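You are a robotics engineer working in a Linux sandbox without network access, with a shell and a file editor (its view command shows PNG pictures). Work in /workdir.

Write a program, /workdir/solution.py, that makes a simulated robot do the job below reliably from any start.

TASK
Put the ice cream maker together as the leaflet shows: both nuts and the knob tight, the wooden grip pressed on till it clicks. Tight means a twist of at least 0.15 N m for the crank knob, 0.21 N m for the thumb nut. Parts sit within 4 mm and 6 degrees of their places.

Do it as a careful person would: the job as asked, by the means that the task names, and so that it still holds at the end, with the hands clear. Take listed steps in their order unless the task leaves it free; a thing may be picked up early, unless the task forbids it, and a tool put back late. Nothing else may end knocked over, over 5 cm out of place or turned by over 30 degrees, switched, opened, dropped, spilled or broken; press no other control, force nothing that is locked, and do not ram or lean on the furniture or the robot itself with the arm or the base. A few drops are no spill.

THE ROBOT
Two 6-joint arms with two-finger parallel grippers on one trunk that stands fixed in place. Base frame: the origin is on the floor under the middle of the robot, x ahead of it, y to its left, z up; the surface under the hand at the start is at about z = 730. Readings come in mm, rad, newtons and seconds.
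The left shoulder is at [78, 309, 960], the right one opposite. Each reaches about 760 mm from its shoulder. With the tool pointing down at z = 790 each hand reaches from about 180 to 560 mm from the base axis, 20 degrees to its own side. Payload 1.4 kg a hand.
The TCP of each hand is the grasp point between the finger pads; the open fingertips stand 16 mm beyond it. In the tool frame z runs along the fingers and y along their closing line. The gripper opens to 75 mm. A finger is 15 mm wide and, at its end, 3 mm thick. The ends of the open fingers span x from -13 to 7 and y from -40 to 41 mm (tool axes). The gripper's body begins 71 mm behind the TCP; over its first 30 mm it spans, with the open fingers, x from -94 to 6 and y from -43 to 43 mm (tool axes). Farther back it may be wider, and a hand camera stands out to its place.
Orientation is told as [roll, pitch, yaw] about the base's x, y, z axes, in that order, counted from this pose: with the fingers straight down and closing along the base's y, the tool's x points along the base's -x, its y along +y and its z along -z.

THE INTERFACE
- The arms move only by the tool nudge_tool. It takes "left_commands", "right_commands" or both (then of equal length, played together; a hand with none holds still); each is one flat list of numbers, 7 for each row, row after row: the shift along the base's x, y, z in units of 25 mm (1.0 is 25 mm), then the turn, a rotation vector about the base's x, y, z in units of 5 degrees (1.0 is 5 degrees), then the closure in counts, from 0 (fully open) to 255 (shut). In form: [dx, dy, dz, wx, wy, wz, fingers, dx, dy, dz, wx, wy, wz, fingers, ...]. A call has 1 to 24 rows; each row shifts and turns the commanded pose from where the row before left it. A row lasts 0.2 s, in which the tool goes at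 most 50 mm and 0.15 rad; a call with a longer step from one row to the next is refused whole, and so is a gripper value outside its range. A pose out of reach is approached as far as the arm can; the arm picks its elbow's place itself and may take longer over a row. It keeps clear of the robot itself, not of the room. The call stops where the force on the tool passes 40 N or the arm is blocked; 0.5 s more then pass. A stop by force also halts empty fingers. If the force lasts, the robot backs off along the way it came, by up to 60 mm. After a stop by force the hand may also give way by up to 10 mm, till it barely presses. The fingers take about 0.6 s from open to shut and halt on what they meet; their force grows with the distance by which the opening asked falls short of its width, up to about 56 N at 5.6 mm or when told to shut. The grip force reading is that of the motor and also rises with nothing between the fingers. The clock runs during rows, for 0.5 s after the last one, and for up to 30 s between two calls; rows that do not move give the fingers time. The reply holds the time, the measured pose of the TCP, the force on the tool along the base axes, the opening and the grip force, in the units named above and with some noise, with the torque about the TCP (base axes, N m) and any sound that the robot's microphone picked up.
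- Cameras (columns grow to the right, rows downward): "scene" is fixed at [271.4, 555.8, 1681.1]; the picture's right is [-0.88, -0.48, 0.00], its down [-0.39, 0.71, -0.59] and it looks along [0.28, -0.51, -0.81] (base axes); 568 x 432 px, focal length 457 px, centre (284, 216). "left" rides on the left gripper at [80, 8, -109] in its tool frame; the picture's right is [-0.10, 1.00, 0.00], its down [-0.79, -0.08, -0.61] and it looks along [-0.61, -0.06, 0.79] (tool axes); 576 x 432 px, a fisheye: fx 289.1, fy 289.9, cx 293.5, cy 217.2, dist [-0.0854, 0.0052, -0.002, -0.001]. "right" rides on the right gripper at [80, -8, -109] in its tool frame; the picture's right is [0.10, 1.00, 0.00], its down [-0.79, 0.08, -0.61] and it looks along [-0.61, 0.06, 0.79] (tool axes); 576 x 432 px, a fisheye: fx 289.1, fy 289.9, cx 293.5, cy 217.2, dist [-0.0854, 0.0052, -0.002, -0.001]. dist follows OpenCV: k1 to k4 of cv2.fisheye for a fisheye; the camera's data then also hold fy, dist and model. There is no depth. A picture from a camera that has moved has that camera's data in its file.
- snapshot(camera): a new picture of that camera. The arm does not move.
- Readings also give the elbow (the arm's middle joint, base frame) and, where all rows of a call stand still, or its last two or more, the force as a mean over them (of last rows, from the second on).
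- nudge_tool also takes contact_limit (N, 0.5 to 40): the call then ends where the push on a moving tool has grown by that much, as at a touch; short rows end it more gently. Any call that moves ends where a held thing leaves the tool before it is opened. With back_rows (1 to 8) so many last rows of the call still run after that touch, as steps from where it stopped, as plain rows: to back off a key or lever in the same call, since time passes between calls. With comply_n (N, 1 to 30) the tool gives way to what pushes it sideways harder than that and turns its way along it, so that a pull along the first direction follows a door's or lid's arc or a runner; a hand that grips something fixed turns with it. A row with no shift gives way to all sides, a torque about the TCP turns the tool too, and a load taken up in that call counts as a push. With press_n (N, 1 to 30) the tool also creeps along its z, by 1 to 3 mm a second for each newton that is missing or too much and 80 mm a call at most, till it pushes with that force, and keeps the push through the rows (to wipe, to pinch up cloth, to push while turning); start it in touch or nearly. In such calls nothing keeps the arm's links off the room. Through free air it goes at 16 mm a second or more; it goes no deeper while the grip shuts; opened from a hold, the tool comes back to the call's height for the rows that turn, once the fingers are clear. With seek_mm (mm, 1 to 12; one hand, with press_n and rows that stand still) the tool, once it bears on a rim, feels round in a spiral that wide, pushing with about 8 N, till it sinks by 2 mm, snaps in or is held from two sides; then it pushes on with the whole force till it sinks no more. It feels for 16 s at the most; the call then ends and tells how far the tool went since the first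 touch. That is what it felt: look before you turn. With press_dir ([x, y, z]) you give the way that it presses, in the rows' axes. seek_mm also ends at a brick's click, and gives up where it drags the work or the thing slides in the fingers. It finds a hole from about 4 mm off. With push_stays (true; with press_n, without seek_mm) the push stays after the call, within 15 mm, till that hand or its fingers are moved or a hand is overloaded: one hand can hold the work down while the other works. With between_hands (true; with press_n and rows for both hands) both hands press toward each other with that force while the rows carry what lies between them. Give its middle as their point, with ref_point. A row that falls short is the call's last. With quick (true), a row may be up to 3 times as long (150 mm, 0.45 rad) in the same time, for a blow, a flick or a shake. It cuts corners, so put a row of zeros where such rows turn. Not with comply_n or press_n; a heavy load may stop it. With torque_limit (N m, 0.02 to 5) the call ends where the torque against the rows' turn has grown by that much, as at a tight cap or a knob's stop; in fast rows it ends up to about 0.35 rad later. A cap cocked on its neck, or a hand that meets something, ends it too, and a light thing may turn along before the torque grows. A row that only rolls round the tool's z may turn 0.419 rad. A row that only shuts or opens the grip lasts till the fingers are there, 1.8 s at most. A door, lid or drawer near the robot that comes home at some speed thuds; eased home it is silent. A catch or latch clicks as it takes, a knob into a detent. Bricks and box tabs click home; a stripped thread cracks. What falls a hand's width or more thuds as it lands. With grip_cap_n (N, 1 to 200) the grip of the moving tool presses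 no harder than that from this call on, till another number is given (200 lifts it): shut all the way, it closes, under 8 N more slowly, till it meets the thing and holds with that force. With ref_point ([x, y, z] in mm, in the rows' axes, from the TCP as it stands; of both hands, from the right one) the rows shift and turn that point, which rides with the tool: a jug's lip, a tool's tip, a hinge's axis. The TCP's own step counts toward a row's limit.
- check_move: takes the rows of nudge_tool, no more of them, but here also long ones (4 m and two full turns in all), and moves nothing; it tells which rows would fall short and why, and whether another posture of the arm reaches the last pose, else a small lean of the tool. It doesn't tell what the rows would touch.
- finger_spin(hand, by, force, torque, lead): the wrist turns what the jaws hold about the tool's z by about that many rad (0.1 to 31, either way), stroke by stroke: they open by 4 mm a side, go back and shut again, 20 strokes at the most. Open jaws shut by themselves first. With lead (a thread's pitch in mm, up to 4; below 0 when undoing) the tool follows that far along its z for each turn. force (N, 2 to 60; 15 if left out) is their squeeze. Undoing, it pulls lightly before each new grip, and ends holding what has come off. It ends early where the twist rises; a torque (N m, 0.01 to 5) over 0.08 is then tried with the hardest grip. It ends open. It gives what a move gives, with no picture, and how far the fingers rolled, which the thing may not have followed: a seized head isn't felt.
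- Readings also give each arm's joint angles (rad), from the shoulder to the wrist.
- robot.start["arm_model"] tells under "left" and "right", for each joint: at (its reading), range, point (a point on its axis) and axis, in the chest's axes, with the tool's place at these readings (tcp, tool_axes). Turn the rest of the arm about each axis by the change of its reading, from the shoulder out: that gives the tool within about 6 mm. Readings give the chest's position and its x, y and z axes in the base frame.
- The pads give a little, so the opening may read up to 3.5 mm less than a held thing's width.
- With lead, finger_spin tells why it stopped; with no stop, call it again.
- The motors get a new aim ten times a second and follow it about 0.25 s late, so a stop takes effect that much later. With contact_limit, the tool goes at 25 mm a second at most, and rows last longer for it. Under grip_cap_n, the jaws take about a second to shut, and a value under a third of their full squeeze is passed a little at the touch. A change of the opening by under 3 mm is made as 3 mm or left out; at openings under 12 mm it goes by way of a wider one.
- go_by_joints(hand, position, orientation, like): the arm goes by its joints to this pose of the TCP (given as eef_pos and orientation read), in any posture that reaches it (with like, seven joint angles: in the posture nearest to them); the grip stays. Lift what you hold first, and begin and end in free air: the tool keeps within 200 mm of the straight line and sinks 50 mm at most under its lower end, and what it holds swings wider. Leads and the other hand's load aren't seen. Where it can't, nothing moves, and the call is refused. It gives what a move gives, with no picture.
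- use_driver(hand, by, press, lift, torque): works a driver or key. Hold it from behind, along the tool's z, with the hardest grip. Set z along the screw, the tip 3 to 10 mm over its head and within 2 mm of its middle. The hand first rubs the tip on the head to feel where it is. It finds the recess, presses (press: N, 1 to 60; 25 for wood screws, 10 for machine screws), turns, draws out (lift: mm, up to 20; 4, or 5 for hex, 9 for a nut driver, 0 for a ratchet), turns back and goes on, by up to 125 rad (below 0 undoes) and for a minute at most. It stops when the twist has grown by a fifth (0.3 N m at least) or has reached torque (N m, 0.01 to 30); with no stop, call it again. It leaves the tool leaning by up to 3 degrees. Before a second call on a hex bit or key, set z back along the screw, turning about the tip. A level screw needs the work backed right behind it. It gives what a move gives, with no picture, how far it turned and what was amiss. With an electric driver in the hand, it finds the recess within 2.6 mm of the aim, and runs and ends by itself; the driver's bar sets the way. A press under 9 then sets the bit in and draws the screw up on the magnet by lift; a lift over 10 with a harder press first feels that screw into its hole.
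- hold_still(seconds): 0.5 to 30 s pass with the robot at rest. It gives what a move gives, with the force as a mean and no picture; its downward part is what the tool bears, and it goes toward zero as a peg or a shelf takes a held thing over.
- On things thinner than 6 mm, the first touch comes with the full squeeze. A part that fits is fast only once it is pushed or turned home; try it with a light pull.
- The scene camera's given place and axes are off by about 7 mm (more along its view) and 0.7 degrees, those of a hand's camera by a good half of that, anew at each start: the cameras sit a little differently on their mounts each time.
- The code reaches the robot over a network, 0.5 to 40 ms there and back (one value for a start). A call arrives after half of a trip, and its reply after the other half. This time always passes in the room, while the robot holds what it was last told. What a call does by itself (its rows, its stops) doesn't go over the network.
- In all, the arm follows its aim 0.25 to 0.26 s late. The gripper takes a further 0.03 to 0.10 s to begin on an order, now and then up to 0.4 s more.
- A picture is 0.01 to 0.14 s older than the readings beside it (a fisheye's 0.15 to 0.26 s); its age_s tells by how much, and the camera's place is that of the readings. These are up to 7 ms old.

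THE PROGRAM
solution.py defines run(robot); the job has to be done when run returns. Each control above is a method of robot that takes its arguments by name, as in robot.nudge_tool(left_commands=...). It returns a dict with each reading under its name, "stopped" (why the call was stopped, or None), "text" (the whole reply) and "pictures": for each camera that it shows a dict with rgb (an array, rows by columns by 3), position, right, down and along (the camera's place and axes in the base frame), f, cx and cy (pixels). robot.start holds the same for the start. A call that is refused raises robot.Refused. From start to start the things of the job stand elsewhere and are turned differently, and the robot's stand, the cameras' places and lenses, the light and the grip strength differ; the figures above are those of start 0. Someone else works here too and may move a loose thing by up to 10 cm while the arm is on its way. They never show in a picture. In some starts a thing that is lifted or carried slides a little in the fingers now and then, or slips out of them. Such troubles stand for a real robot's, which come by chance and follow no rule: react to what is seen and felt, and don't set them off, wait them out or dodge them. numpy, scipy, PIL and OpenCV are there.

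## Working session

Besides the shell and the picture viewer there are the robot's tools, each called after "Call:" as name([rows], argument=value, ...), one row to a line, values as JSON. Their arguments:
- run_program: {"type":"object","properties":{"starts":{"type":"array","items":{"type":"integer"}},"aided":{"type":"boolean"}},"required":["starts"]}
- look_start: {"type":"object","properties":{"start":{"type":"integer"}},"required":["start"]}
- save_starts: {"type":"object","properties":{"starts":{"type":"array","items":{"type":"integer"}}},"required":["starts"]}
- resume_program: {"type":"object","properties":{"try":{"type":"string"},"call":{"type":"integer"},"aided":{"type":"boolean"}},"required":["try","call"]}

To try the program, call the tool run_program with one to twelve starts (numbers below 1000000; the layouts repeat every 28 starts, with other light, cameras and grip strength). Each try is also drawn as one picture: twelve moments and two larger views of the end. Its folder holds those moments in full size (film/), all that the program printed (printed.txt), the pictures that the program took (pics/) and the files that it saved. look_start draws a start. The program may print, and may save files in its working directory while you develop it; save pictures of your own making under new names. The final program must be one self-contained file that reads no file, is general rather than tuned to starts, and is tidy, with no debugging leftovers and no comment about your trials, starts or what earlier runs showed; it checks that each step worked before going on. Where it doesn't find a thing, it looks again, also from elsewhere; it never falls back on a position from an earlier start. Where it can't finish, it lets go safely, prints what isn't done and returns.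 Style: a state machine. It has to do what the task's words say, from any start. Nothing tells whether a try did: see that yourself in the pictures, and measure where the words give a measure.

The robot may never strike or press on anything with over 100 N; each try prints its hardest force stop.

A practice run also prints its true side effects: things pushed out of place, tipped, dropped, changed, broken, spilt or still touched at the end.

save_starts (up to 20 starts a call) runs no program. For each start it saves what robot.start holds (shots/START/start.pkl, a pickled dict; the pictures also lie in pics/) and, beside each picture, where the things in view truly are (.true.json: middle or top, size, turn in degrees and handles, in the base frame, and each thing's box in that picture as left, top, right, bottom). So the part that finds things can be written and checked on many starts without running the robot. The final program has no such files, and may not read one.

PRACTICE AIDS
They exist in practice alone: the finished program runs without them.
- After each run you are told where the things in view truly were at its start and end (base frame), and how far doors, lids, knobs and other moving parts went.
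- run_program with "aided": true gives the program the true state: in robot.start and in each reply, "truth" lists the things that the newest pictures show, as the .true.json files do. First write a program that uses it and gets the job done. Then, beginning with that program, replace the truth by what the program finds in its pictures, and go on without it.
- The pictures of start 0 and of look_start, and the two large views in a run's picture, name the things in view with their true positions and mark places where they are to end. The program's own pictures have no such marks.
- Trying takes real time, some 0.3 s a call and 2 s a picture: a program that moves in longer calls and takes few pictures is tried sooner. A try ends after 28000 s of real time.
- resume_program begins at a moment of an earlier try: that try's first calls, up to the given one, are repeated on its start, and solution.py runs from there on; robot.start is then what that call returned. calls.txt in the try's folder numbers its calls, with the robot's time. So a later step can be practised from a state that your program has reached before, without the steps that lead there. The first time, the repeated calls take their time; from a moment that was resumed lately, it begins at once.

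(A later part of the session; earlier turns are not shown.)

View /workdir/v/a.png

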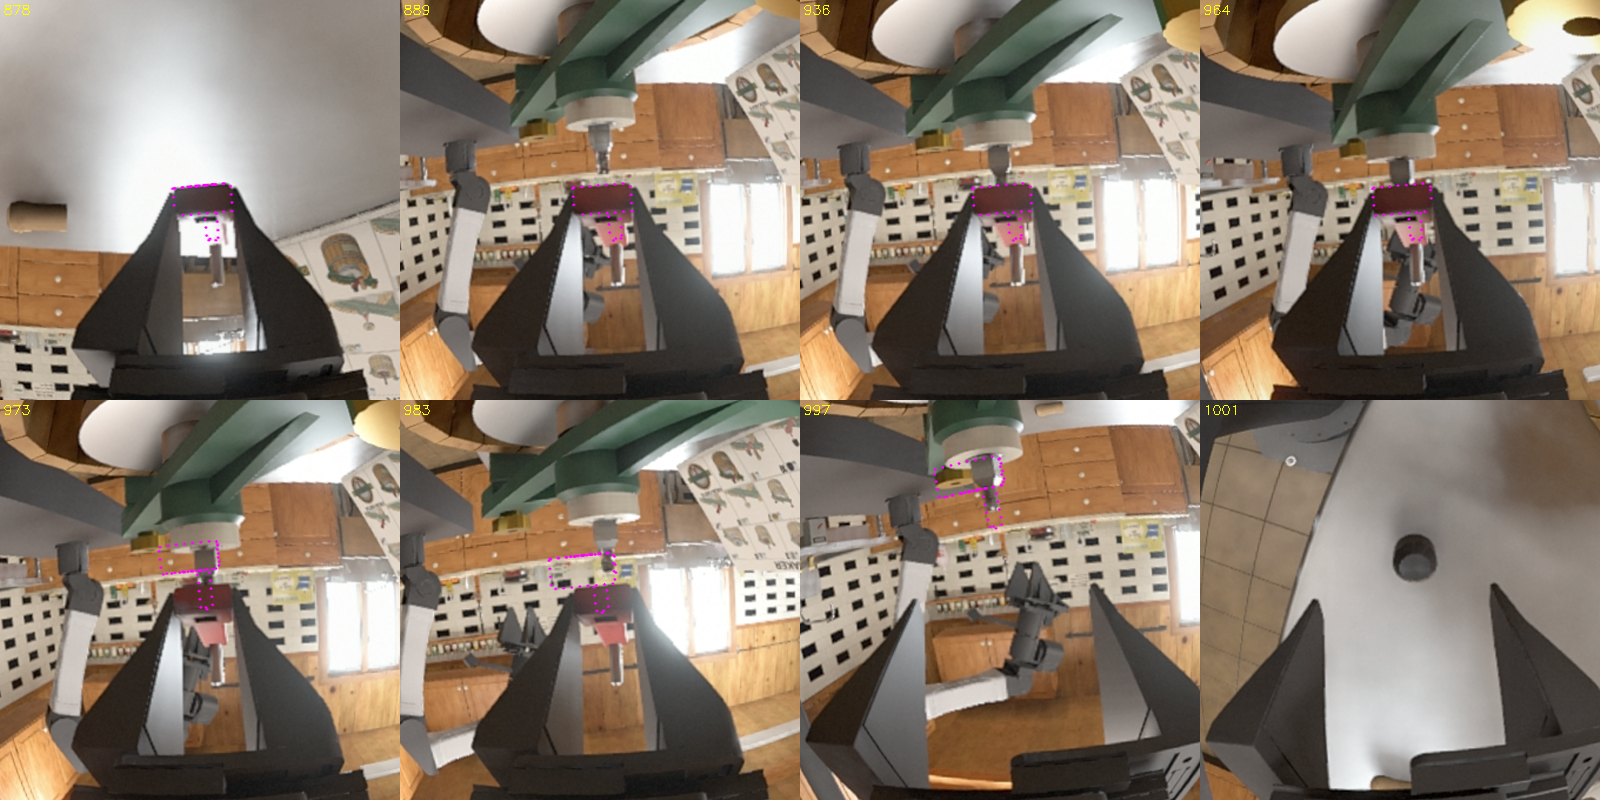

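```bash
cd /workdir && cat dev/src/75_plans.py
```

```text
# ------------------------------------------------------------------- plans

@dataclass
class Transfer:
    """An arm takes a part with the tool at pick, and lets go of it with the tool at drop."""
    part: Part
    arm: Arm
    grasp: Grasp
    pick: np.ndarray
    drop: np.ndarray
    seats: bool = False

    def __post_init__(self):
        self.end = self.drop @ inverse(self.pick) @ self.part.pose


@dataclass
class Site:
    """A pose of the tub at which the arm can screw on the nuts and the knob."""
    arm: Arm
    pose: np.ndarray
    reached: bool = False


def seats_of(world, part, site):
    """The places where the part belongs. The crank is to point at the hand that will hold it."""
    handling = HANDLING[part.shape]
    host = world.part(handling.host).pose
    if part.shape is NUT:
        seats = [levelled(turned @ pose(handling.seat)) for turned in turns(host, np.pi)]
        others = [other for other in world.assembly() if other.shape is NUT and other is not part]
        return [seat for seat in seats if all(apart(seat, other.pose) > 50 for other in others)]
    seat = levelled(host @ pose(handling.seat))
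    if part.shape is CRANK:
        wanted = bearing(arm_base(-site.arm.side) - seat[:3, 3])
        return [upright(seat[:3, 3], wanted + wrap(yaw_of(seat) - wanted, handling.seat_period))]
    return [seat]


def table_stations(arm, handling, tool):
    return [above(tool, handling.lift), above(tool, 4)]


def seat_stations(arm, handling, tool):
    low = raised(tool, handling.stop + 1)
    poses = [raised(tool, handling.travel + 4), raised(low, 3), arm.within_reach(raised(tool, handling.travel + 25))]
    if handling.twist:
        poses += [spun(low, low[:3, 3], -angle * DEG) for angle in (45, 90, 135)]
    return poses


def holds(world, part, poses, stations, among, narrower=0):
    """For each (arm, grasp) that suits the part in one of these poses: the cost and the tool's pose."""
    handling, found = HANDLING[part.shape], {}
    space = lru_cache(None)(lambda arm, opening: world.space(arm, opening, but=[part]))
    for arm, grasp in among:
        tools = [T @ grasp.tool for T in poses]
        tools = [tool for tool in tools if arm.angles_for(tool) is not None]
        if tools:
            cost, index = space(arm, grasp.opening - narrower).station([stations(arm, handling, tool) for tool in tools])
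            if index is not None:
                found[arm, grasp] = cost + grasp.cost, tools[index]
    return found


def picks_at(world, part, T, among=None):
    handling = HANDLING[part.shape]
    among = itertools.product(world.rig.arms, handling.grasps) if among is None else among
    return holds(world, part, turns(T, handling.grasp_period), table_stations, among)


def seating_holds(part, site, arms):
    handling = HANDLING[part.shape]
    if handling.twist:
        return [(site.arm, handling.grasps[0])]
    return [(arm, grasp) for arm in arms for grasp in handling.grasps if not grasp.spare]


def seatings(world, part, site):
    """The holds with which the part can be set in its place."""
    period = 2 * np.pi if part.shape is CRANK else HANDLING[part.shape].seat_period
    poses = [turned for seat in seats_of(world, part, site) for turned in turns(seat, period)]
    return holds(world, part, poses, seat_stations, seating_holds(part, site, world.rig.arms), narrower=16)


def cheapest(part, picks, drops, seats=False):
    key = min((key for key in picks if key in drops), key=lambda key: picks[key][0] + drops[key][0], default=None)
    return key and Transfer(part, *key, picks[key][1], drops[key][1], seats)


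def intrudes(points, zone, margin=28):
    """Whether a thing with these points comes near the zone."""
    return np.isfinite(zone.query(points, distance_upper_bound=margin)[0]).any(-1)


APRON = Mesh(lathe((145, 0), (145, 10)))


def tubs_way(world, site):
    """The zone that the tub passes on its way to the site, with room for the hands there and behind it."""
    way = [between(world.part(TUB).pose, site.pose, share) for share in np.linspace(0, 1, 12)]
    aprons = [apply(T, APRON.skin(20)) for T in (site.pose, pose((100, site.pose[1, 3], TABLE)))]
    return cKDTree(np.vstack([*aprons, *[apply(T, TUB.mesh.skin(20)) for T in way]]))


def free_spots(world, part, shape, zone, arms):
    """Poses of the part, resting as this shape, on free table outside the zone and near these arms. Handiest first."""
    period = HANDLING[part.shape].grasp_period if abs(shape.rest[2, 2]) > 0.99 else 2 * np.pi
    yaws = np.arange(0, period - 0.01, 30 * DEG) if period else [yaw_of(part.pose)]
    spots = np.array([lying(shape, upright((x, y, 0), yaw))
                      for x in range(140, 680, 20) for y in range(-760, 761, 20) for yaw in yaws])
    radii = np.array([length(spots[:, :2, 3] - arm_base(arm.side)[:2]) for arm in arms]).min(0)
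    keep = (radii > 200) & (radii < 680) & (world.on_table(spots[:, :3, 3]) > 35)
    keep &= body_gaps(spots[:, :3, 3] + 90 * UP) > 50
    spots, radii = spots[keep], radii[keep]
    skin = shape.mesh.skin(12)
    points = skin[::len(skin) // 60 + 1] @ spots[:, :3, :3].transpose(0, 2, 1) + spots[:, None, :3, 3]
    gaps = cKDTree(world.obstacles(part)[::3, :2]).query(points[..., :2], distance_upper_bound=70)[0].min(1)
    edges = world.on_table(points).min(1)
    costs = (length(spots[:, :2, 3] - part.pose[:2, 3]) / 300 + np.maximum(radii - 400, 0) / 80
             + np.maximum(70 - gaps, 0) / 20 + np.maximum(70 - edges, 0) / 40)
    keep = (gaps > 28) & (edges > 20) & ~intrudes(points, zone, 50)
    return spots[keep][costs[keep].argsort()]


def plan_moving(world, part, zone, picks, wanted, stance=None):
    """The transfer by one of the picks to a free spot outside the zone, and a wanted pick from there."""
    period = HANDLING[part.shape].grasp_period or 45 * DEG

    def reaching(keys, spot):
        return [(arm, grasp) for arm, grasp in keys
                if any(arm.angles_for(turned @ grasp.tool, 2 * DEG) is not None for turned in turns(spot, period))]

    arms = {arm for arm, _ in wanted}
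    spots = free_spots(world, part, stance or part.stance, zone, arms) if picks and wanted else []
    tried = (spot for spot in spots[:4000] if reaching(wanted, spot) and reaching(picks, spot))
    for spot in itertools.islice(tried, 150):
        drops = picks_at(world, part, spot, picks)
        onward = drops and picks_at(world, part, spot, wanted)
        if onward:
            return [cheapest(part, picks, drops), cheapest(part, onward, onward)]
    return None


def plan_righting(world, part, zone):
    """The transfer that tips a fallen part towards upright, if need be after one to a better place."""
    tipping, plain = (list(itertools.product(world.rig.arms, grasps_across(part.shape, part.stance, leans)))
                      for leans in (TIPPING_LEANS, PLAIN_LEANS))
    tipped = part.shape.turned(rot_y(-HANDLING[part.shape].tipping) @ part.stance.rest[:3, :3])
    tips = picks_at(world, part, part.pose, tipping)
    return (plan_moving(world, part, zone, tips, tips, tipped)
            or plan_moving(world, part, zone, picks_at(world, part, part.pose, plain + tipping), tipping))


def plan_putting_down(world, part):
    """The transfer of a held part to a free spot nearby, or just over one if the fingers stand out below it.

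    If it cannot be stood on the table as it is held, it is laid down as it hangs.
    """
    hold = part.carrier, Grasp(inverse(part.local), part.carrier.opening)
    hanging = part.shape.turned(tool_axes(0, 15 * DEG) @ part.local[:3, :3])
    for stance, height in [*itertools.product(part.shape.stances, (0, 7)), (hanging, 0), (hanging, 15)]:
        for spot in free_spots(world, part, stance, cKDTree(world.part(TUB).skin), hold[:1])[:300]:
            for _, drop in picks_at(world, part, raised(spot, height), [hold]).values():
                return Transfer(part, *hold, part.carrier.pose, drop)
    return None


def first_step(world, site, part, plan, zone, patience=2):
    """The first transfer of the plan for a part, or one that takes a hindering part out of its way."""
    transfers = plan(world)
    if transfers or not patience:
        return transfers and transfers[0]
    transfers = plan(world.without(other for other in world.loose() if other is not part))
    if not transfers:
        return None
    needed = [skin_of(arm_balls(step.arm, step.arm.angles_for(tool), hand_balls(round(step.grasp.opening))))
              for step in transfers for tool in (step.pick, step.drop)]
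    needed = cKDTree(np.vstack([*needed, apply(transfers[0].end, part.shape.mesh.skin(12))]))
    hindering = [other for other in world.loose() if other is not part and intrudes(other.skin, needed)]
    return plan_clearing(world, site, hindering, cKDTree(np.vstack([zone.data, needed.data])), patience - 1)


def plan_clearing(world, site, parts, zone, patience=2):
    """A transfer towards taking these parts out of the zone, best to where they can be fitted from."""
    def plan(world):
        if part.has_fallen:
            return plan_righting(world, part, zone)
        picks = picks_at(world, part, part.pose)
        arms = world.rig.arms if part.shape in (CRANK, GRIP) else [site.arm]
        return (plan_moving(world, part, zone, picks, seating_holds(part, site, arms))
                or plan_moving(world, part, zone, picks, picks))

    for depth, part in itertools.product(range(patience + 1), parts):
        transfer = first_step(world, site, part, plan, zone, depth)
        if transfer:
            return transfer
    return None


def plan_fitting(world, site, part):
    """The next transfer towards fitting the part."""
    def plan(world):
        if part.has_fallen:
            return plan_righting(world, part, zone)
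        picks, drops = picks_at(world, part, part.pose), seatings(world, part, site)
        direct = cheapest(part, picks, drops, seats=True)
        return [direct] if direct else plan_moving(world, part, zone, picks, drops)

    zone = cKDTree(world.part(TUB).skin)
    return first_step(world, site, part, plan, zone)


def is_workable(world, site, leeway):
    """Whether the site's arm can turn the nuts and the knob there, and the other can reach the crank."""
    arm, centre = site.arm, site.pose[:3, 3]
    for x, height in ((0, 256), (STUD_X, 220), (-STUD_X, 220)):
        point = apply(site.pose, (x, 0, height))
        outward = bearing(point - arm_base(arm.side))
        if any(arm.angles_for(pose(point, tool_axes(outward + roll * DEG)), leeway) is None for roll in (-50, 0, 50)):
            return False
    across = bearing(centre - arm_base(-arm.side))
    holder = pose(centre + 240 * UP - 45 * heading(across), tool_axes(across, np.pi / 2))
    return world.rig.other(arm).angles_for(holder, 5 * DEG + leeway) is not None


def site_as_it_stands(world):
    """The tub's present place as a site, or None if it will not do."""
    sites = [Site(arm, world.part(TUB).pose, reached=True) for arm in world.rig.arms]
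    return next((site for site in sites
                 if is_workable(world, site, 1.5 * DEG) and world.on_table(site.pose[:3, 3]) > 55), None)


def choose_site(world):
    """The place for the tub that takes the least clearing, dragging and handing over."""
    tub, best = world.part(TUB).pose, (np.inf, None)
    skins = [part.skin[::5] for part in world.loose()]
    for arm, radius, angle in itertools.product(world.rig.arms, range(270, 350, 10), np.arange(-60, 61, 4) * DEG):
        centre = arm_base(arm.side) * (1, 1, 0) + TABLE * UP + radius * heading(angle)
        turn = wrap(angle + np.pi / 2 - yaw_of(tub), np.pi)
        site = Site(arm, upright(centre, yaw_of(tub) + turn))
        if world.on_table(centre) < 78 or not is_workable(world, site, 5 * DEG):
            continue
        way = tubs_way(world, site)
        cost = (sum(intrudes(skin, way) for skin in skins) + 5 * intrudes(world.clutter, way)
                + apart(tub, site.pose) / 120 + max(0, 110 - world.on_table(centre)) / 40
                + apart(site.pose, pose(arm_base(-arm.side))) / 100)
        best = min(best, (cost, site), key=lambda choice: choice[0])
    if best[1] is None:
        raise Setback("no place is found for the tub")
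    return best[1]


def plan_drag(world, site):
    """The hold on the tub's wall that takes it farthest towards the site, in a list."""
    tub, best = world.part(TUB), (-np.inf, None)
    way = [between(tub.pose, site.pose, share) for share in np.linspace(0, 1, 9)]
    for arm in world.rig.arms:
        at_tub = world.space(arm, TUB_GRASPS[0].opening)
        on_way = world.space(arm, TUB_GRASPS[0].width, but=world.assembly())
        for grasp in TUB_GRASPS:
            pick = tub.pose @ grasp.tool
            angles = list(itertools.takewhile(lambda q: q is not None, (
                arm.angles_for(T @ grasp.tool, 4 * DEG) for T in way)))
            leading = unit((pick - tub.pose)[:2, 3]) @ unit((site.pose - tub.pose)[:2, 3])
            bonus = 1.5 * leading - grasp.cost
            if len(angles) < 3 or len(angles) + bonus <= best[0]:
                continue
            count = len(list(itertools.takewhile(lambda q: on_way.clearance(q) > 20, angles)))
            merit = count + bonus - at_tub.station([[raised(pick, 50), pick]])[0] / 2
            if count >= 3 and merit > best[0]:
                best = merit, [Transfer(tub, arm, grasp, pick, way[count - 1] @ grasp.tool)]
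    return best[1]


def plan_bringing_tub(world, site):
    """The next transfer towards having the tub at the site."""
    zone = tubs_way(world, site)
    in_the_way = [part for part in world.loose() if intrudes(part.skin, zone)]
    if in_the_way:
        return plan_clearing(world, site, in_the_way, zone)
    return first_step(world, site, world.part(TUB), lambda world: plan_drag(world, site), zone)
```

```bash
cd /workdir && cat dev/tries.py; python3 dev/tries.py 050 052 053; cat dev/src/40_fitting.py dev/src/30_pictures.py
```

```text
import glob,re,sys,collections
runs=[d for p in (sys.argv[1:] or ['044','050','052']) for d in sorted(glob.glob(f'/workdir/runs/{p}_*'))]
for d in runs:
    part=None; state=None; out=[]; cur=None
    for l in open(d+'/notes.txt'):
        m=re.match(r'\[(\d+) \d+s\] ?(.*)',l)
        if not m: continue
        t=m[2]
        if t.startswith('FETCH'): part=t.split(' lean')[0][6:].replace('thumb ','').replace('top ','').replace('wooden ','').rsplit(' ',1)[0]
        if re.match(r'[A-Z_]{4,}',t) and not t.startswith('PRINT'):
            if cur is not None: out.append(f'{part}:{cur}' if state=='INSERT' else ''); cur=None
            state=t.split()[0]
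            if state=='INSERT': cur=-(part in('nut','knob'))
        if t.strip().startswith('lower') and cur is not None: cur+=1
    print(d.split('/')[-1],*out)
050_start12 can:1 dasher:1 lid:1 frame:1 nut:1 nut:3 bushing:1 crank:2 knob:1 grip:2
050_start13 can:1 dasher:1 lid:1 frame:1 nut:2 nut:1 bushing:1 crank:2 knob:1 grip:1
050_start15 can:1 dasher:1 lid:1 frame:1 nut:1 nut:1 bushing:1 crank:24 crank:1 knob:2 grip:1
050_start16 can:1 dasher:1 lid:1 frame:5 nut:5 nut:1 bushing:1 crank:2 knob:1 grip:1
050_start17 can:1 dasher:1 lid:1 frame:1 nut:1 nut:1 bushing:1 crank:1 knob:3 knob:2 grip:4
050_start18 can:1 dasher:1 lid:1 frame:3 nut:1 nut:1 bushing:1 crank:1 knob:2 grip:1
052_start20 can:1 dasher:1 lid:1 frame:0 frame:0 frame:7 nut:1 nut:1 bushing:0 bushing:1 crank:0 crank:2 knob:2 grip:4
052_start21 can:1 dasher:1 lid:1 frame:1 nut:1 nut:1 bushing:1 crank:1 knob:1 grip:1
052_start23 can:1 dasher:1 lid:1 frame:1 nut:1 nut:3 bushing:1 crank:1 knob:1 grip:1
052_start24 can:1 dasher:1 lid:1 frame:0 frame:1 nut:1 nut:1 bushing:1 crank:2 knob:7 grip:1
052_start26 can:1 dasher:1 lid:1 frame:24 frame:21 nut:24 nut:24
052_start27 can:1 dasher:1 lid:1 frame:1 nut:1 nut:1 bushing:1 crank:2 knob:1 grip:1
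053_start10 can:1 dasher:1 lid:1 frame:1 nut:2 nut:1 bushing:1 crank:1 knob:1 grip:1
053_start22 can:1 dasher:1 lid:1 frame:1 nut:3 nut:1 bushing:1 crank:1 knob:1 grip:1
053_start25 can:1 dasher:1 lid:1 frame:2 nut:1 nut:1 bushing:1 crank:1 knob:1 grip:1
053_start26 can:1 dasher:1 lid:1 frame:4 nut:1 nut:1 bushing:1 crank:1 knob:4 grip:1
053_start6 can:1 dasher:1 lid:1 frame:1 nut:1 nut:1 bushing:1 crank:3 knob:1 grip:1
053_start8 can:1 dasher:1 lid:1 frame:2 nut:2 nut:1 bushing:1 crank:11 knob:1 knob:1 knob:1 knob:1 knob:1


# ------------------------------------------------- fitting meshes to pictures

def spread(shift=0.0, rise=0.0, tilt=0.0, spin=0.0):
    """The covariance of a pose, from mm and degrees."""
    return np.diag((vec(shift, shift, rise, tilt * DEG, tilt * DEG, spin * DEG) + 1e-5) ** 2)


def play(T, pivot, shifts, turns):
    """The covariance of the pose T from mm along, and degrees about, the axes of the pose pivot."""
    axes, none = pivot[:3, :3], np.zeros((3, 3))
    root = np.block([[axes * shifts, skew(pivot[:3, 3] - T[:3, 3]) @ axes * turns * DEG],
                     [none, axes * turns * DEG]])
    return root @ root.T + spread()


@dataclass
class Fit:
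    pose: np.ndarray
    support: float = 0.0
    count: int = 0
    covariance: np.ndarray = None


class Trace:
    """The outline of a mesh in one picture, and how it moves with the mesh's pose."""

    def __init__(self, mesh, T, picture, scenery, most):
        self.picture = picture
        eye = apply(inverse(T), picture.eye)
        points, directions = mesh.outline(eye, 0.008, most)
        keep = ~mesh.hides(eye, points)
        points, directions = apply(T, points[keep]), directions[keep] @ T[:3, :3].T
        sight = points - picture.eye
        aside = 0.008 * length(sight)[:, None] * unit(np.cross(sight, directions))
        keep = picture.sees(np.vstack([points + aside, points - aside]), scenery).reshape(2, -1).all(0)
        self.points, directions = points[keep], directions[keep]
        self.pixels = picture.project(self.points)
        flow = np.stack([picture.project(self.points + 0.01 * axis) - self.pixels
                         for axis in np.eye(3)], -1) / 0.01
        self.normals = unit(np.einsum("nij,nj->ni", flow, directions))[:, ::-1] * (1, -1)
        self.flow = np.concatenate([flow, -flow @ skew(self.points - T[:3, 3])], -1)
        self.rates = np.einsum("ni,nij->nj", self.normals, self.flow)

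    def supports(self, changes, blur):
        """How well the outline lies on edges after each of these changes of the pose."""
        grain = cv2.GaussianBlur(self.picture.grain, (0, 0), blur)
        pixels = self.pixels + (changes @ self.flow.reshape(-1, 6).T).reshape(len(changes), -1, 2)
        return np.einsum("kni,ni->k", read(grain, pixels), doubled(self.normals))

    def peaks(self, reach):
        """The places of the edges across the outline, and their strengths."""
        steps = np.arange(-reach - 1, reach + 1.01, 0.5)
        across = self.pixels[:, None] + steps[:, None] * self.normals[:, None]
        along = self.normals[:, None, ::-1] * (1, -1)
        strips = [read(self.picture.tones, across + k * along) for k in (-1.2, 0, 1.2)]
        mean = sum(strips) / 3
        slope = length(mean[:, 2:] - mean[:, :-2])
        askew = length(strips[2] - strips[0])[:, 2:-2] / 2.4
        before, here, after = slope[:, :-2], slope[:, 1:-1], slope[:, 2:]
        places = steps[2:-2] + 0.25 * (after - before) / np.maximum(2 * here - before - after, 1e-6)
        peak = (here > before) & (here >= after)
        return np.where(peak, places, 99), peak * here ** 2 / (here ** 2 + 4.0 ** 2 + 6 * askew ** 2)


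def traces_of(mesh, T, pictures, scenery, most):
    traces = [Trace(mesh, T, picture, [*scenery, *picture.hand(but=mesh)], most)
              for picture in pictures]
    return [trace for trace in traces if len(trace.pixels) > 3]


def refine(mesh, prior, T, doubt, pictures, scenery, reaches=(4, 2.5, 2)):
    """Draws the mesh's outline onto the nearest edges, from the pose T on."""
    stiffness, result = np.linalg.inv(doubt), Fit(prior, covariance=doubt)
    for reach in reaches:
        traces = traces_of(mesh, T, pictures, scenery, 700)
        if not traces:
            break
        places, strengths = map(np.vstack, zip(*[trace.peaks(reach) for trace in traces]))
        rates, rows = np.vstack([trace.rates for trace in traces]), np.arange(len(places))
        gone, change = np.concatenate(difference(T, prior)), np.zeros(6)
        for width in np.geomspace(reach / 2, max(reach / 4, 0.6), 6):
            misses = places - (rates @ change)[:, None]
            likely = strengths * np.exp(-0.5 * (misses / width) ** 2)
            best = likely.argmax(1)
            weighted = rates.T * likely[rows, best]
            information = stiffness + weighted @ rates
            change = np.linalg.solve(information, weighted @ places[rows, best] - stiffness @ gone)
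        T = moved(T, change[:3], change[3:])
        result = Fit(T, likely.max(1).mean(), len(rows), np.linalg.inv(information))
    return result


def fit(mesh, prior, doubt, pictures, scenery=()):
    """The pose near the prior, within the covariance doubt, that suits the pictures best."""
    traces = traces_of(mesh, prior, pictures, scenery, 250)
    if not traces:
        return Fit(prior, covariance=doubt)
    draws = np.random.default_rng(0).normal(size=(1000, 6)) @ np.linalg.cholesky(doubt).T
    changes = draws * np.linspace(0, 1.6, 1000)[:, None]
    for blur, share in ((2.2, 0.3), (1.5, 0.12)):
        best = np.argsort(-sum(trace.supports(changes, blur) for trace in traces))[:20]
        changes = np.vstack([changes[best], changes[best].repeat(25, 0) + share * draws[:500]])
    scores = sum(trace.supports(changes, 1.0) for trace in traces)
    rates = np.vstack([trace.rates for trace in traces])
    results = []
    while len(results) < 3 and np.isfinite(scores.max()):
        change = changes[scores.argmax()]
        start = moved(prior, change[:3], change[3:])
        results.append(refine(mesh, prior, start, doubt, pictures, scenery))
        scores[np.abs((changes - change) @ rates.T).mean(1) < 2] = -np.inf
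    return max(results, key=lambda result: result.support)


# ---------------------------------------------------------------- pictures

class Lens:
    """The fisheye of a hand camera."""

    def __init__(self, shot):
        self.focus = 1.001 * vec(shot["f"], shot["fy"])
        self.centre = vec(shot["cx"] + 0.6, shot["cy"] + 0.5)
        self.size = shot["rgb"].shape[:2]
        self.terms = [*np.array(shot["dist"])[::-1], 1.0]

    def bend(self, angle):
        return angle * np.polyval(np.array(self.terms, angle.dtype), angle * angle)

    def project(self, points):
        radius = np.hypot(points[..., 0], points[..., 1]) + 1e-9
        scale = self.bend(np.minimum(np.arctan2(radius, points[..., 2]), 1.6)) / radius
        return points[..., :2] * scale[..., None] * self.focus + self.centre

    def rays(self, pixels):
        plane = (pixels - self.centre) / self.focus
        angles = np.linspace(0, 1.6, 2000)
        angle = np.interp(length(plane), self.bend(angles), angles)[..., None]
        return np.concatenate([unit(plane) * np.sin(angle), np.cos(angle)], -1)

    def covers(self, pixels):
        inside = (pixels > 3) & (pixels < vec(*self.size[::-1]) - 4)
        return inside.all(-1) & (length(pixels - self.centre) < 278)


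def read(image, pixels):
    """The image's values at a table of pixel places."""
    return cv2.remap(image, pixels.astype(np.float32), None, cv2.INTER_LINEAR)


def grain_of(image):
    """The edges as vectors of twice their angle, of a length that levels off at 1."""
    dx, dy = (cv2.Scharr(image, -1, *way, scale=1 / 32) for way in ((1, 0), (0, 1)))
    channels = np.ones(3, np.float32)
    a, b = (dx * dx - dy * dy) @ channels, 2 * (dx * dy) @ channels
    return np.stack([a, b], -1) / (np.hypot(a, b) + 4.0 ** 2)[..., None]


def doubled(normals):
    return np.stack([normals[..., 0] ** 2 - normals[..., 1] ** 2,
                     2 * normals[..., 0] * normals[..., 1]], -1)


@dataclass(eq=False)
class Picture:
    rgb: np.ndarray
    lens: Lens
    side: int
    joints: np.ndarray
    opening: float
    tool: np.ndarray
    camera: np.ndarray

    @cached_property
    def tones(self):
        """The colours, smoothed and with the dark ones spread out."""
        return cv2.GaussianBlur(255 * (self.rgb.astype(np.float32) / 255 + 0.02) ** 0.65, (0, 0), 0.7)

    @cached_property
    def grain(self):
        return grain_of(self.tones)

    @cached_property
    def tints(self):
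        """Redness, blueness and brightness against the bright, grey table top."""
        red, green, blue = cv2.split(np.log(self.tones))
        tints = np.dstack([red - green, blue - green, green]) / 0.65
        sample = tints[::4, ::4].reshape(-1, 3)
        grey = sample[(length(sample[:, :2]) < 0.25) & (sample[:, 2] > np.percentile(sample[:, 2], 65))]
        return tints - np.median(grey if len(grey) else sample, 0)

    @property
    def eye(self):
        return self.camera[:3, 3]

    def project(self, points):
        return self.lens.project(apply(inverse(self.camera), points))

    def hand(self, but=None):
        """The meshes of the hand that bears the camera, with their pose."""
        return [(mesh, self.tool) for mesh in (fingers(round(self.opening)), PALM) if mesh is not but]

    def mask(self, scenery, margin):
        """The pixels that show neither the hand nor the scenery."""
        mask = np.zeros(self.lens.size, np.uint8)
        cv2.circle(mask, np.intp(self.lens.centre), 280, 1, -1)
        shares = np.linspace(0, 1, 4, endpoint=False)[:, None]
        for mesh, T in [*scenery, *self.hand()]:
            corners = mesh.corners[mesh.facing(apply(inverse(T), self.eye)) & mesh.real][:, :, None]
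            rims = corners + shares * (np.roll(corners, 1, 1) - corners)
            rims = self.project(apply(T, rims.reshape(len(corners), -1, 3)))
            for rim in rims[self.lens.covers(rims).any(1)]:
                cv2.fillPoly(mask, [np.int32(rim.round())], 0)
        return cv2.erode(mask, np.ones((2 * margin + 1,) * 2), borderValue=0)

    def sees(self, points, scenery):
        """Which points are in the picture and hidden by no (mesh, pose) of the scenery."""
        seen = self.lens.covers(self.project(points))
        for mesh, T in scenery:
            local = inverse(T)
            seen[seen] = ~mesh.hides(apply(local, self.eye), apply(local, points[seen]))
        return seen
```

```bash
cd /workdir && cat dev/src/25_shapes.py dev/src/55_finding.py dev/src/70_world.py
```

```text
# ------------------------------------------------------------------ shapes

FINGER_SECTIONS = [(15.7, -5.8, 0, 2.85), (-10.7, -29.5, 0.9, 7.45),
                   (-49.2, -62, 3.25, 23.4), (-66, -90, 4, 23.5)]
PALM = Mesh(box((-94, 7), (-62, 62), (-80, -58)), box((-72, -14), (-30, 30), (-150, -80)))


@lru_cache(None)
def fingers(opening):
    return Mesh(*[loft([rectangle((back, 6), side * (opening / 2 + vec(inner, outer)), z)
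                        for z, back, inner, outer in FINGER_SECTIONS]) for side in (1, -1)])


def ring(*profile, **options):
    return lathe(*profile, hollow=True, **options)


def square(half, z):
    return rectangle((-half, half), (-half, half), z)


@dataclass(eq=False)
class Shape:
    """A kind of part, with its underside at z = 0.

    It looks the same after a turn by period, or after any turn if that is 0.
    It is searched for by its outline at the height level, and by its tint
    against the table: redness, blueness and brightness. On the table it lies
    in the pose rest, or after a fall at one of the pairs of tilt and roll in falls.
    """
    name: str
    mesh: Mesh
    period: float
    level: float
    tint: tuple
    rest: np.ndarray = field(default_factory=pose)
    falls: tuple = ()

    @cached_property
    def middle(self):
        return (self.mesh.vertices.min(0) + self.mesh.vertices.max(0)) / 2

    @cached_property
    def stances(self):
        """The shape in each of the ways that it can lie, the usual one first."""
        return [self, *[self.turned(rot_y(tilt * DEG) @ rot_z(roll * DEG)) for tilt, roll in self.falls]]

    def turned(self, rotation):
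        """The shape as it touches the table when so turned."""
        level = -((self.mesh.vertices - self.middle) @ rotation[2]).min()
        return replace(self, rest=pose(level * UP, rotation) @ pose(-self.middle), level=level,
                       period=self.period if rotation[2, 2] < -0.99 else 2 * np.pi)


STUD_X, CRANK_PIN_X = 108.0, 72.3

TUB = Shape("tub", Mesh(
    ring((85.1, 0), (95, 149.3), (83.2, 149.3), (73.8, 11.2), (73.8, 0), sides=18, phase=0),
    ring((66.4, 11.2), (66.4, 33.2), (61, 33.2), (51.1, 19), (51.1, 11.2), sides=24),
    lathe((74, 0), (74, 11), sides=18, phase=0),
    *around(2, loft([rectangle((93.6, x), (-17.35, 17.35), z)
                     for x, z in ((100.6, 128.4), (100.6, 171.7), (123.8, 171.7), (123.8, 180))]),
            lathe((4, 180), (4, 199.8), (2.8, 201), sides=16, x=STUD_X))), np.pi, 180, (-0.3, -0.15, -0.6))
CAN = Shape("can", Mesh(lathe((50, 0), (50, 145), (47.9, 145), (47.9, 2))), 0, 145, (0, 0, -0.5), falls=[(90, 0)])
DASHER = Shape("dasher", Mesh(
    lathe((9.6, 0), (9.6, 14.3), (6.8, 14.3), (6.8, 202.4), sides=20),
    loft([square(4.4, 202.4), square(4.4, 211.8), square(3.2, 215)]),
    lathe((2.7, 215), (2.7, 224), sides=12),
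    *around(4, box((6, 44.1), (-2.6, 2.6), (0, 5.3)), box((6, 44.1), (-2.6, 2.6), (105.2, 110.1))),
    *around(2, box((32.6, 44.1), (-2.55, 2.55), (5.3, 105.2)),
            box((-1.2, 1.2), (20.1, 29.85), (5.3, 105.2)))), np.pi, 110, (0, 0, -0.3),
    falls=[(90, 45), (90, -45)])
LID = Shape("lid", Mesh(ring((54, 0), (54, 11.8), (16, 11.8), (16, 28), (7.5, 28), (7.5, 0))),
            0, 13, (0, 0, 0))
FRAME = Shape("top frame", Mesh(
    ring((17.9, 9.4), (17.9, 24.5), (15, 27.7), (7.7, 27.7), (7.7, 9.4), sides=24),
    box((-123.9, 123.9), (-17.9, 17.9), (0, 9.4)),
    *around(2, loft([rectangle((17.5, x), (-2.8, 2.8), z) for x, z in ((80, 9.4), (17.6, 21.3))]),
            lathe((4.8, 9.3), (4.8, 9.5), sides=16, x=STUD_X))), np.pi, 9, (-0.35, -0.15, -0.6))
NUT = Shape("thumb nut", Mesh(ring((7.9, 0), (7.9, 5.2), (13.86, 5.2), (13.86, 14), (3.9, 14), (3.9, 0),
                                   sides=24)), 0, 13, (0.2, -0.7, -0.3), falls=[(90, 0), (179.9, 0)])
BUSHING = Shape("bushing", Mesh(ring((15.04, 0), (15.04, 8.9), (7.2, 8.9), (7.2, 0), sides=24)),
                0, 9, (0, -0.05, 0.3), falls=[(90, 0)])
CRANK = Shape("crank", Mesh(
    loft([square(11.45, 0), square(11.45, 11), square(4.8, 11), square(4.8, 0)], hollow=True),
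    box((11.45, 81.6), (-7.5, 7.5), (0, 8.7)),
    lathe((3.9, 8.7), (3.9, 34.2), (2.6, 35.5), sides=12, x=CRANK_PIN_X)), 2 * np.pi, 9, (0.65, 0, -0.8),
    falls=[(90, 86.8), (90, -86.8)])
KNOB = Shape("knob", Mesh(lathe((11.8, 0), (11.8, 14), (7.9, 19), sides=24)), 0, 13, (0, 0, -1.3),
             falls=[(90, 0), (128, 0), (179.9, 0)])
GRIP = Shape("wooden grip", Mesh(lathe((4.5, 28), (4.5, 0), (11, 0), (11, 28), (13, 40), (11, 49), (6.5, 52),
                                       sides=24)), 2 * np.pi, 13, (0.2, -0.3, -0.1),
             pose((-26, 0, 11), rot_y(87 * DEG)))
TABLE_TOP = Shape("table", Mesh(box((-347, 347), (-598, 598), (-1, 0))), np.pi, 0, (0, 0, 0))


# ----------------------------------------------------------------- finding

def lying(shape, T):
    """The shape's pose on the table at the place and turn of the level pose T."""
    return upright((*T[:2, 3], TABLE), yaw_of(T)) @ shape.rest


def stance_of(shape, T):
    """The one of the shape's stances that is nearest to the pose T."""
    ups = np.array(turns(T, shape.period))[:, 2, :3]
    return max(shape.stances, key=lambda stance: (ups @ stance.rest[2, :3]).max())


def settled(shape, T):
    """The pose in which the shape comes to lie on the table from the pose T."""
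    stance = stance_of(shape, T)
    rest = lying(stance, upright((0, 0, 0), bearing(T[:3, 2 if tilt_of(stance.rest) > 0 else 0])))
    return moved(rest, (apply(T, shape.middle) - apply(rest, shape.middle)) * (1, 1, 0))


def views_of(shape, T, pictures, scenery, most):
    """The nearest pictures that show a good share of the shape."""
    points = apply(T, shape.mesh.vertices[::len(shape.mesh.vertices) // 20 + 1])
    near = sorted(pictures, key=lambda picture: length(picture.eye - apply(T, shape.middle)))
    good = (picture for picture in near if picture.sees(points, [*scenery, *picture.hand()]).mean() > 0.5)
    return list(itertools.islice(good, most))


class Overview:
    """Pictures laid onto level planes over a patch of the room, and merged."""

    def __init__(self, pictures, scenery, low, high, step=2.0):
        self.pictures, self.low, self.step = pictures, vec(*low), step
        self.size = 8 * np.ceil((vec(*high) - low) / step / 8).astype(int)
        self.masks = [picture.mask(scenery, 3) for picture in pictures]

    @lru_cache(3)
    def layer(self, level):
        """The edges, the tints and the weight of the pictures at this height over the table."""
        cells = np.stack(np.meshgrid(*map(np.arange, self.size // 8)), -1) * 8 + 3.5
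        points = np.dstack([self.low + cells * self.step, np.full(cells.shape[:2], TABLE + level)])
        sums = np.zeros((*self.size[::-1], 6), np.float32)
        for picture, mask in zip(self.pictures, self.masks):
            distance = length(points - picture.eye)
            weight = (picture.eye[2] - TABLE - level) / distance * (400 / distance) ** 2
            pixels, weight = (cv2.resize(table.astype(np.float32), self.size)
                              for table in (picture.project(points), np.maximum(weight, 0)))
            weight *= read(mask, pixels)
            layers = np.dstack([grain_of(read(picture.tones, pixels)), read(picture.tints, pixels),
                                np.ones_like(weight)])
            sums += layers * weight[..., None]
        return sums[..., :2] / (sums[..., 5:] + 0.05), sums[..., 2:5] / (sums[..., 5:] + 1e-6)

    def footprint(self, shape, yaw):
        """The shape from above, down to its level."""
        corners = apply(upright((0, 0, 0), yaw) @ shape.rest, shape.mesh.corners)
        upward = shape.mesh.normals @ shape.rest[2, :3] > 0.1
        half = int(length(corners[..., :2]).max() / self.step) + 4
        image = np.zeros((3 * (2 * half + 1),) * 2, np.uint8)
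        for face in corners[upward & (corners[..., 2].max(1) > shape.level - 3)]:
            cv2.fillPoly(image, [np.int32((3 * (face[:, :2] / self.step + half) + 1).round())], 255)
        return cv2.resize(image, None, fx=1 / 3, fy=1 / 3, interpolation=cv2.INTER_AREA) / np.float32(255)

    def candidates(self, shape, count):
        """The poses at which the edges and the tint suit the shape best."""
        grain, tints = self.layer(shape.level)
        planes = cv2.split(cv2.GaussianBlur(grain, (0, 0), 1.0))
        suits = np.exp(-0.5 * length((tints - shape.tint) / (0.2, 0.25, 0.7)) ** 2).astype(np.float32)
        radius = length(apply(shape.rest, shape.mesh.vertices)[:, :2]).max()
        yaws = np.arange(0, shape.period + 1e-6, min(3 * self.step / radius, 0.25))
        best, best_yaw = np.zeros((2, *suits.shape), np.float32)
        for yaw in yaws:
            footprint = self.footprint(shape, yaw)
            edges = grain_of(cv2.merge([10 * footprint] * 3))
            score = sum(cv2.filter2D(plane, -1, edge / length(edges).sum(), borderType=cv2.BORDER_CONSTANT)
                        for plane, edge in zip(planes, cv2.split(edges)))
            score *= 0.2 + cv2.filter2D(suits, -1, footprint / footprint.sum())
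            best_yaw[score > best] = yaw
            best = np.maximum(best, score)
        for _ in range(count):
            row, column = np.unravel_index(best.argmax(), best.shape)
            yield best[row, column], upright((*self.low + vec(column, row) * self.step, TABLE), best_yaw[row, column])
            cv2.circle(best, (int(column), int(row)), int(15 / self.step) + 2, -1, -1)

    def find(self, stances, scenery, taken):
        """The pose in one of these stances that fits best here, away from the places taken, or None."""
        best, best_merit = None, 0
        for shape in stances:
            usual, lies = shape is stances[0], abs(shape.rest[2, 2]) < 0.9
            for score, T in self.candidates(shape, 6 if usual else 20):
                if score < best_merit or score < 0.1:
                    break
                if any(length(T[:2, 3] - place[:2]) < 20 for place in taken):
                    continue
                views = views_of(shape, T @ shape.rest, self.pictures, scenery, 6)
                for turn in (0, np.pi) if lies else (0, np.pi / 2) if shape is DASHER else (0,):
                    guess = T @ pose(rotation=rot_z(turn)) @ shape.rest
                    result = fit(shape.mesh, guess, spread(2.5, 2.5, 0.3, 4 if usual else 10), views, scenery)
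                    if result.support > 0.3 and score * result.support > best_merit:
                        best, best_merit = result.pose, score * result.support
        return best


# ------------------------------------------------------------------- world

@dataclass(eq=False)
class Part:
    """A part and its pose in the frame of its carrier: a hand, another part or none.

    It is unsure till a close look has shown which way up it lies. Its false_finds
    are places at which such a look has not shown it.
    """
    shape: Shape
    local: np.ndarray
    carrier: object = None
    fitted: bool = False
    lost: bool = False
    unsure: bool = False
    false_finds: list = field(default_factory=list)

    @property
    def pose(self):
        return self.local if self.carrier is None else self.carrier.pose @ self.local

    def put(self, T, carrier):
        self.carrier = carrier
        self.local = T if carrier is None else inverse(carrier.pose) @ T

    @property
    def skin(self):
        return apply(self.pose, self.shape.mesh.skin(4))

    @property
    def middle(self):
        return apply(self.pose, self.shape.middle)

    @property
    def stance(self):
        return stance_of(self.shape, self.pose)

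    @property
    def has_fallen(self):
        return self.stance is not self.shape


def balls(points, radius):
    return np.column_stack([points, np.full(len(points), radius)])


@lru_cache(None)
def hand_balls(opening):
    """The hand, its camera and its wrist as balls in the tool frame."""
    return np.vstack([balls(fingers(opening).skin(6), 4), balls(PALM.skin(14), 10),
                      [(80, 0, -112, 30), (45, 0, -110, 25), (15, 0, -100, 25), (-44, 0, -166, 48)]])


def arm_balls(arm, q, on_hand):
    """The arm at these angles as balls, with those that its hand bears."""
    T, points, _ = chain(arm.side, q)
    links = np.vstack([np.linspace(points[2], points[3], 5), points[3:5].mean(0)])
    links = apply(arm.rig.stand, np.vstack([apply(T, on_hand[:, :3]), links]))
    return np.column_stack([links, np.r_[on_hand[:, 3], [48] * 6]])


SHELL = unit(np.array([way for way in itertools.product((-1.0, 0, 1), repeat=3) if any(way)]))


def skin_of(body):
    """Points on the surface of these balls."""
    big = body[body[:, 3] > 10]
    return np.vstack([body[:, :3], (big[:, None, :3] + big[:, None, 3:] * SHELL).reshape(-1, 3)])


def arm_skin(arm, q):
    upper_arm = balls(apply(arm.rig.stand, np.linspace(*chain(arm.side, q)[1][1:3], 5)), 48)
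    return skin_of(np.vstack([upper_arm, arm_balls(arm, q, hand_balls(round(arm.opening)))]))


class Space:
    """The room that one arm has to move in, with its fingers and its load."""

    def __init__(self, arm, points, opening, load=None):
        self.arm, self.tree = arm, cKDTree(points, balanced_tree=False)
        self.on_hand = hand_balls(round(opening))
        if load is not None:
            self.on_hand = np.vstack([self.on_hand, balls(apply(load.local, load.shape.mesh.skin(9)), 4)])

    def clearance(self, q):
        """The gap to the nearest thing. Fingers and load may come down to the table.

        The robot keeps clear of its own body by what its motors read, so that gap counts too.
        """
        arm = self.arm
        body = arm_balls(arm, q, self.on_hand)
        gaps = body[:, 2] - TABLE
        gaps[(body[:, 3] < 5) & (gaps > 2)] += 20
        to_body = body_gaps(apply(inverse(arm.rig.stand), body[:, :3]))
        if (to_body - body[:, 3]).min() < 60:
            as_read = arm_balls(arm, arm.motors_for(q), self.on_hand)[:, :3]
            to_body = np.minimum(to_body + 5, body_gaps(apply(inverse(arm.rig.stand), as_read)))
        gaps = np.minimum(gaps, to_body)
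        for chosen, reach in ((body[:, 3] <= 10, 42), (body[:, 3] > 10, 80)):
            distances = self.tree.query(body[chosen, :3], distance_upper_bound=reach)[0]
            gaps[chosen] = np.minimum(gaps[chosen], distances)
        return min((gaps - body[:, 3]).min(), 32)

    def station(self, choices):
        """Of these rows of tool poses, the one that suits the arm best: its cost and its index."""
        ranked, best = [], (np.inf, None)
        for index, poses in enumerate(choices):
            angles = list(itertools.takewhile(lambda q: q is not None, (
                self.arm.angles_for(T, 2 * DEG) for T in poses)))
            if len(angles) == len(poses):
                tight = max(0, 1 - min(map(self.arm.leeway, angles)) / (14 * DEG))
                ranked.append((2 * tight ** 2 + 0.2 * angles[0][5] ** 2, index, angles))
        for cost, index, angles in sorted(ranked):
            if cost >= best[0]:
                break
            gap = min(map(self.clearance, angles))
            if gap > 0:
                best = min(best, (cost + 3 * max(0, 1 - gap / 15) ** 2, index))
        return best

    def lowest(self, q):
        return apply(self.arm.pose_at(q), self.on_hand[:, :3])[:, 2].min()

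    def vias(self, start, goal, count=160):
        """Joint angles strewn above and around the direct way."""
        arm, chance = self.arm, np.random.default_rng(0)
        low, high = sorted(arm.pose_at(q)[2, 3] for q in (start, goal))
        for size in np.linspace(0, 1, count) ** 1.5:
            T = arm.pose_at(start + np.clip(chance.uniform(-0.5, 1.5), 0, 1) * (goal - start))
            shift = chance.normal(0, 130 * size, 3)
            shift[2] = chance.uniform(low, max(high + 60, TABLE + 400)) - T[2, 3]
            via = arm.angles_for(arm.within_reach(moved(T, shift)))
            if via is not None:
                yield via

    def path(self, goal, dread):
        """The joint angles that lead to the goal at the least cost, clear of everything.

        The cost is the way's length, weighted by the function dread of the tool's place.
        The gap to other things may be narrow at the two ends only.
        """
        ends, vias = [self.arm.joints, goal], list(self.vias(self.arm.joints, goal))
        places, gaps = np.array([self.arm.pose_at(q)[:3, 3] for q in ends]), vec(*map(self.clearance, ends))
        floor = min(TABLE + 40, *[self.lowest(q) - 3 for q in ends])

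        def is_free(q):
            needed = min(margin, *gaps - 3 + margin / 120 * length(places - self.arm.pose_at(q)[:3, 3]))
            return self.clearance(q) >= needed and self.lowest(q) > floor

        @lru_cache(None)
        def is_open(a, b, margin):
            count = int(spans[a, b] / 20) + 1
            shares = (np.random.default_rng(0).permutation(count) + 0.5) / count
            return all(is_free(nodes[a] + share * (nodes[b] - nodes[a])) for share in shares)

        for margin in (24, 15, 7):
            nodes = np.array([*ends, *filter(is_free, vias)])
            spans = abs(nodes[:, None] - nodes) @ vec(500, 500, 450, 280, 200, 130)
            points = np.array([self.arm.pose_at(q)[:3, 3] for q in nodes])
            costs = (80 + spans) * sum(dread(points[:, None] * share + points * (1 - share)) for share in (0.2, 0.5, 0.8))
            for _ in range(1500):
                before, route = dijkstra(costs, indices=1, return_predecessors=True)[1], [0]
                while route[-1] > 1 or route == [0]:
                    route.append(before[route[-1]])
                if route[-1] < 0:
                    break
                shut = next((leg for leg in zip(route, route[1:]) if not is_open(*sorted(leg), margin)), None)
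                if shut is None:
                    return nodes[route[1:]]
                costs[shut] = costs[shut[::-1]] = np.inf
        raise Setback(f"the {self.arm.name} arm finds no free way")


class World:
    """What is known of the table, the parts and the other things in the room."""

    def __init__(self, rig):
        self.rig, self.parts = rig, []
        self.table, self.clutter = None, np.zeros((0, 3))

    def part(self, shape):
        return next(part for part in self.parts if part.shape is shape)

    def load_of(self, arm):
        return next((part for part in self.parts if part.carrier is arm), None)

    def scenery(self, *but):
        gone = [*but, *(self.assembly() if self.part(TUB).lost else [])]
        return [(part.shape.mesh, part.pose) for part in self.parts if part not in gone and not part.lost]

    def loose(self):
        return [part for part in self.parts if part.carrier is None and part.shape is not TUB]

    def assembly(self):
        return [part for part in self.parts if part.carrier is self.part(TUB) or part.shape is TUB]

    def without(self, parts):
        """The world as it would be without these parts."""
        world, parts = copy(self), list(parts)
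        world.parts = [part for part in self.parts if part not in parts]
        return world

    def obstacles(self, *but):
        points = [part.skin for part in self.parts if part not in but]
        return np.vstack([*points, skin_of(balls(self.clutter, 35))])

    def space(self, arm, opening, but=(), more=()):
        """The room for this arm and its load among the things, and among more points."""
        load = self.load_of(arm)
        return Space(arm, np.vstack([self.obstacles(load, *but), *more]), opening, None if load in but else load)

    def on_table(self, points):
        """How far these points lie within the table's edge."""
        inside = TABLE_TOP.mesh.vertices.max(0) - abs(apply(inverse(self.table), points))
        return inside[..., :2].min(-1)

    def peril(self, points):
        """How bad it would be to lose a thing at these points: worse from high up and near the table's edge."""
        return 1 + (points[..., 2] - TABLE) / 40 * np.interp(self.on_table(points), (0, 200), (3, 1))

    def level(self, plane, pictures):
        """Changes the base frame so that this pose's plane becomes the table top."""
        change = upright((*plane[:2, 3], TABLE), yaw_of(plane)) @ inverse(plane)
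        self.rig.stand = change @ self.rig.stand
        self.table, self.clutter = change @ self.table, apply(change, self.clutter)
        for picture in pictures:
            picture.tool, picture.camera = change @ picture.tool, change @ picture.camera
        for part in self.parts:
            part.local = change @ part.local

    def find_table(self, pictures):
        _, T = next(Overview(pictures, [], (-150, -900), (1400, 1100), 8).candidates(TABLE_TOP, 1))
        result = fit(TABLE_TOP.mesh, T, spread(6, 6, 1, 0.7), pictures)
        if result.support < 0.25:
            raise Setback("the table is not found")
        self.table = result.pose
        self.level(self.table, pictures)

    def miss_parts(self, pictures):
        """Notes which things on the table are no longer where they were."""
        for part in self.parts:
            if part.carrier is None and not part.lost:
                scenery = self.scenery(part)
                views = views_of(part.shape, part.pose, pictures, scenery, 6)
                result = fit(part.shape.mesh, part.pose, spread(3, 2, 0.3, 3), views, scenery)
                part.lost = len(views) > 2 and result.support < 0.25

    def find_parts(self, pictures, after_fall=False):
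        """Seeks the lost parts on the table."""
        corners = apply(self.table, TABLE_TOP.mesh.vertices)[:, :2]
        overview = Overview(pictures, self.scenery(), np.maximum(corners.min(0), (100, -750)),
                            np.minimum(corners.max(0), (950, 850)))
        for part in filter(lambda part: part.lost, self.parts):
            shape, taken = part.shape, [T[:3, 3] for _, T in self.scenery()] + part.false_finds
            T = overview.find(shape.stances if after_fall else [shape], self.scenery(), taken)
            if T is not None and shape is TUB:
                T = max(turns(T, TUB.period), key=lambda T: T[:3, 0] @ part.pose[:3, 0])
            if T is not None:
                part.put(T, None)
                part.lost, part.unsure = False, after_fall and bool(shape.falls)

    def level_on_parts(self, pictures):
        """Takes the plane that the parts stand on for the table top."""
        found = [part for part in self.parts if not part.lost]
        feet = np.array([(part.pose @ inverse(part.shape.rest))[:3, 3] for part in found])
        middle = feet.mean(0)
        level, height = (feet - middle)[:, :2], (feet - middle)[:, 2]
        slope = np.linalg.solve(level.T @ level + 200 ** 2 * np.eye(2), level.T @ height)
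        self.level(pose(middle, rot((slope[1], -slope[0], 0))), pictures)
        over = self.clutter[(self.clutter[:, 2] > TABLE + 15) & (length(self.clutter - middle) < 1200)]
        self.clutter = over[cKDTree(np.vstack([part.skin for part in found])).query(over)[0] > 25]
```

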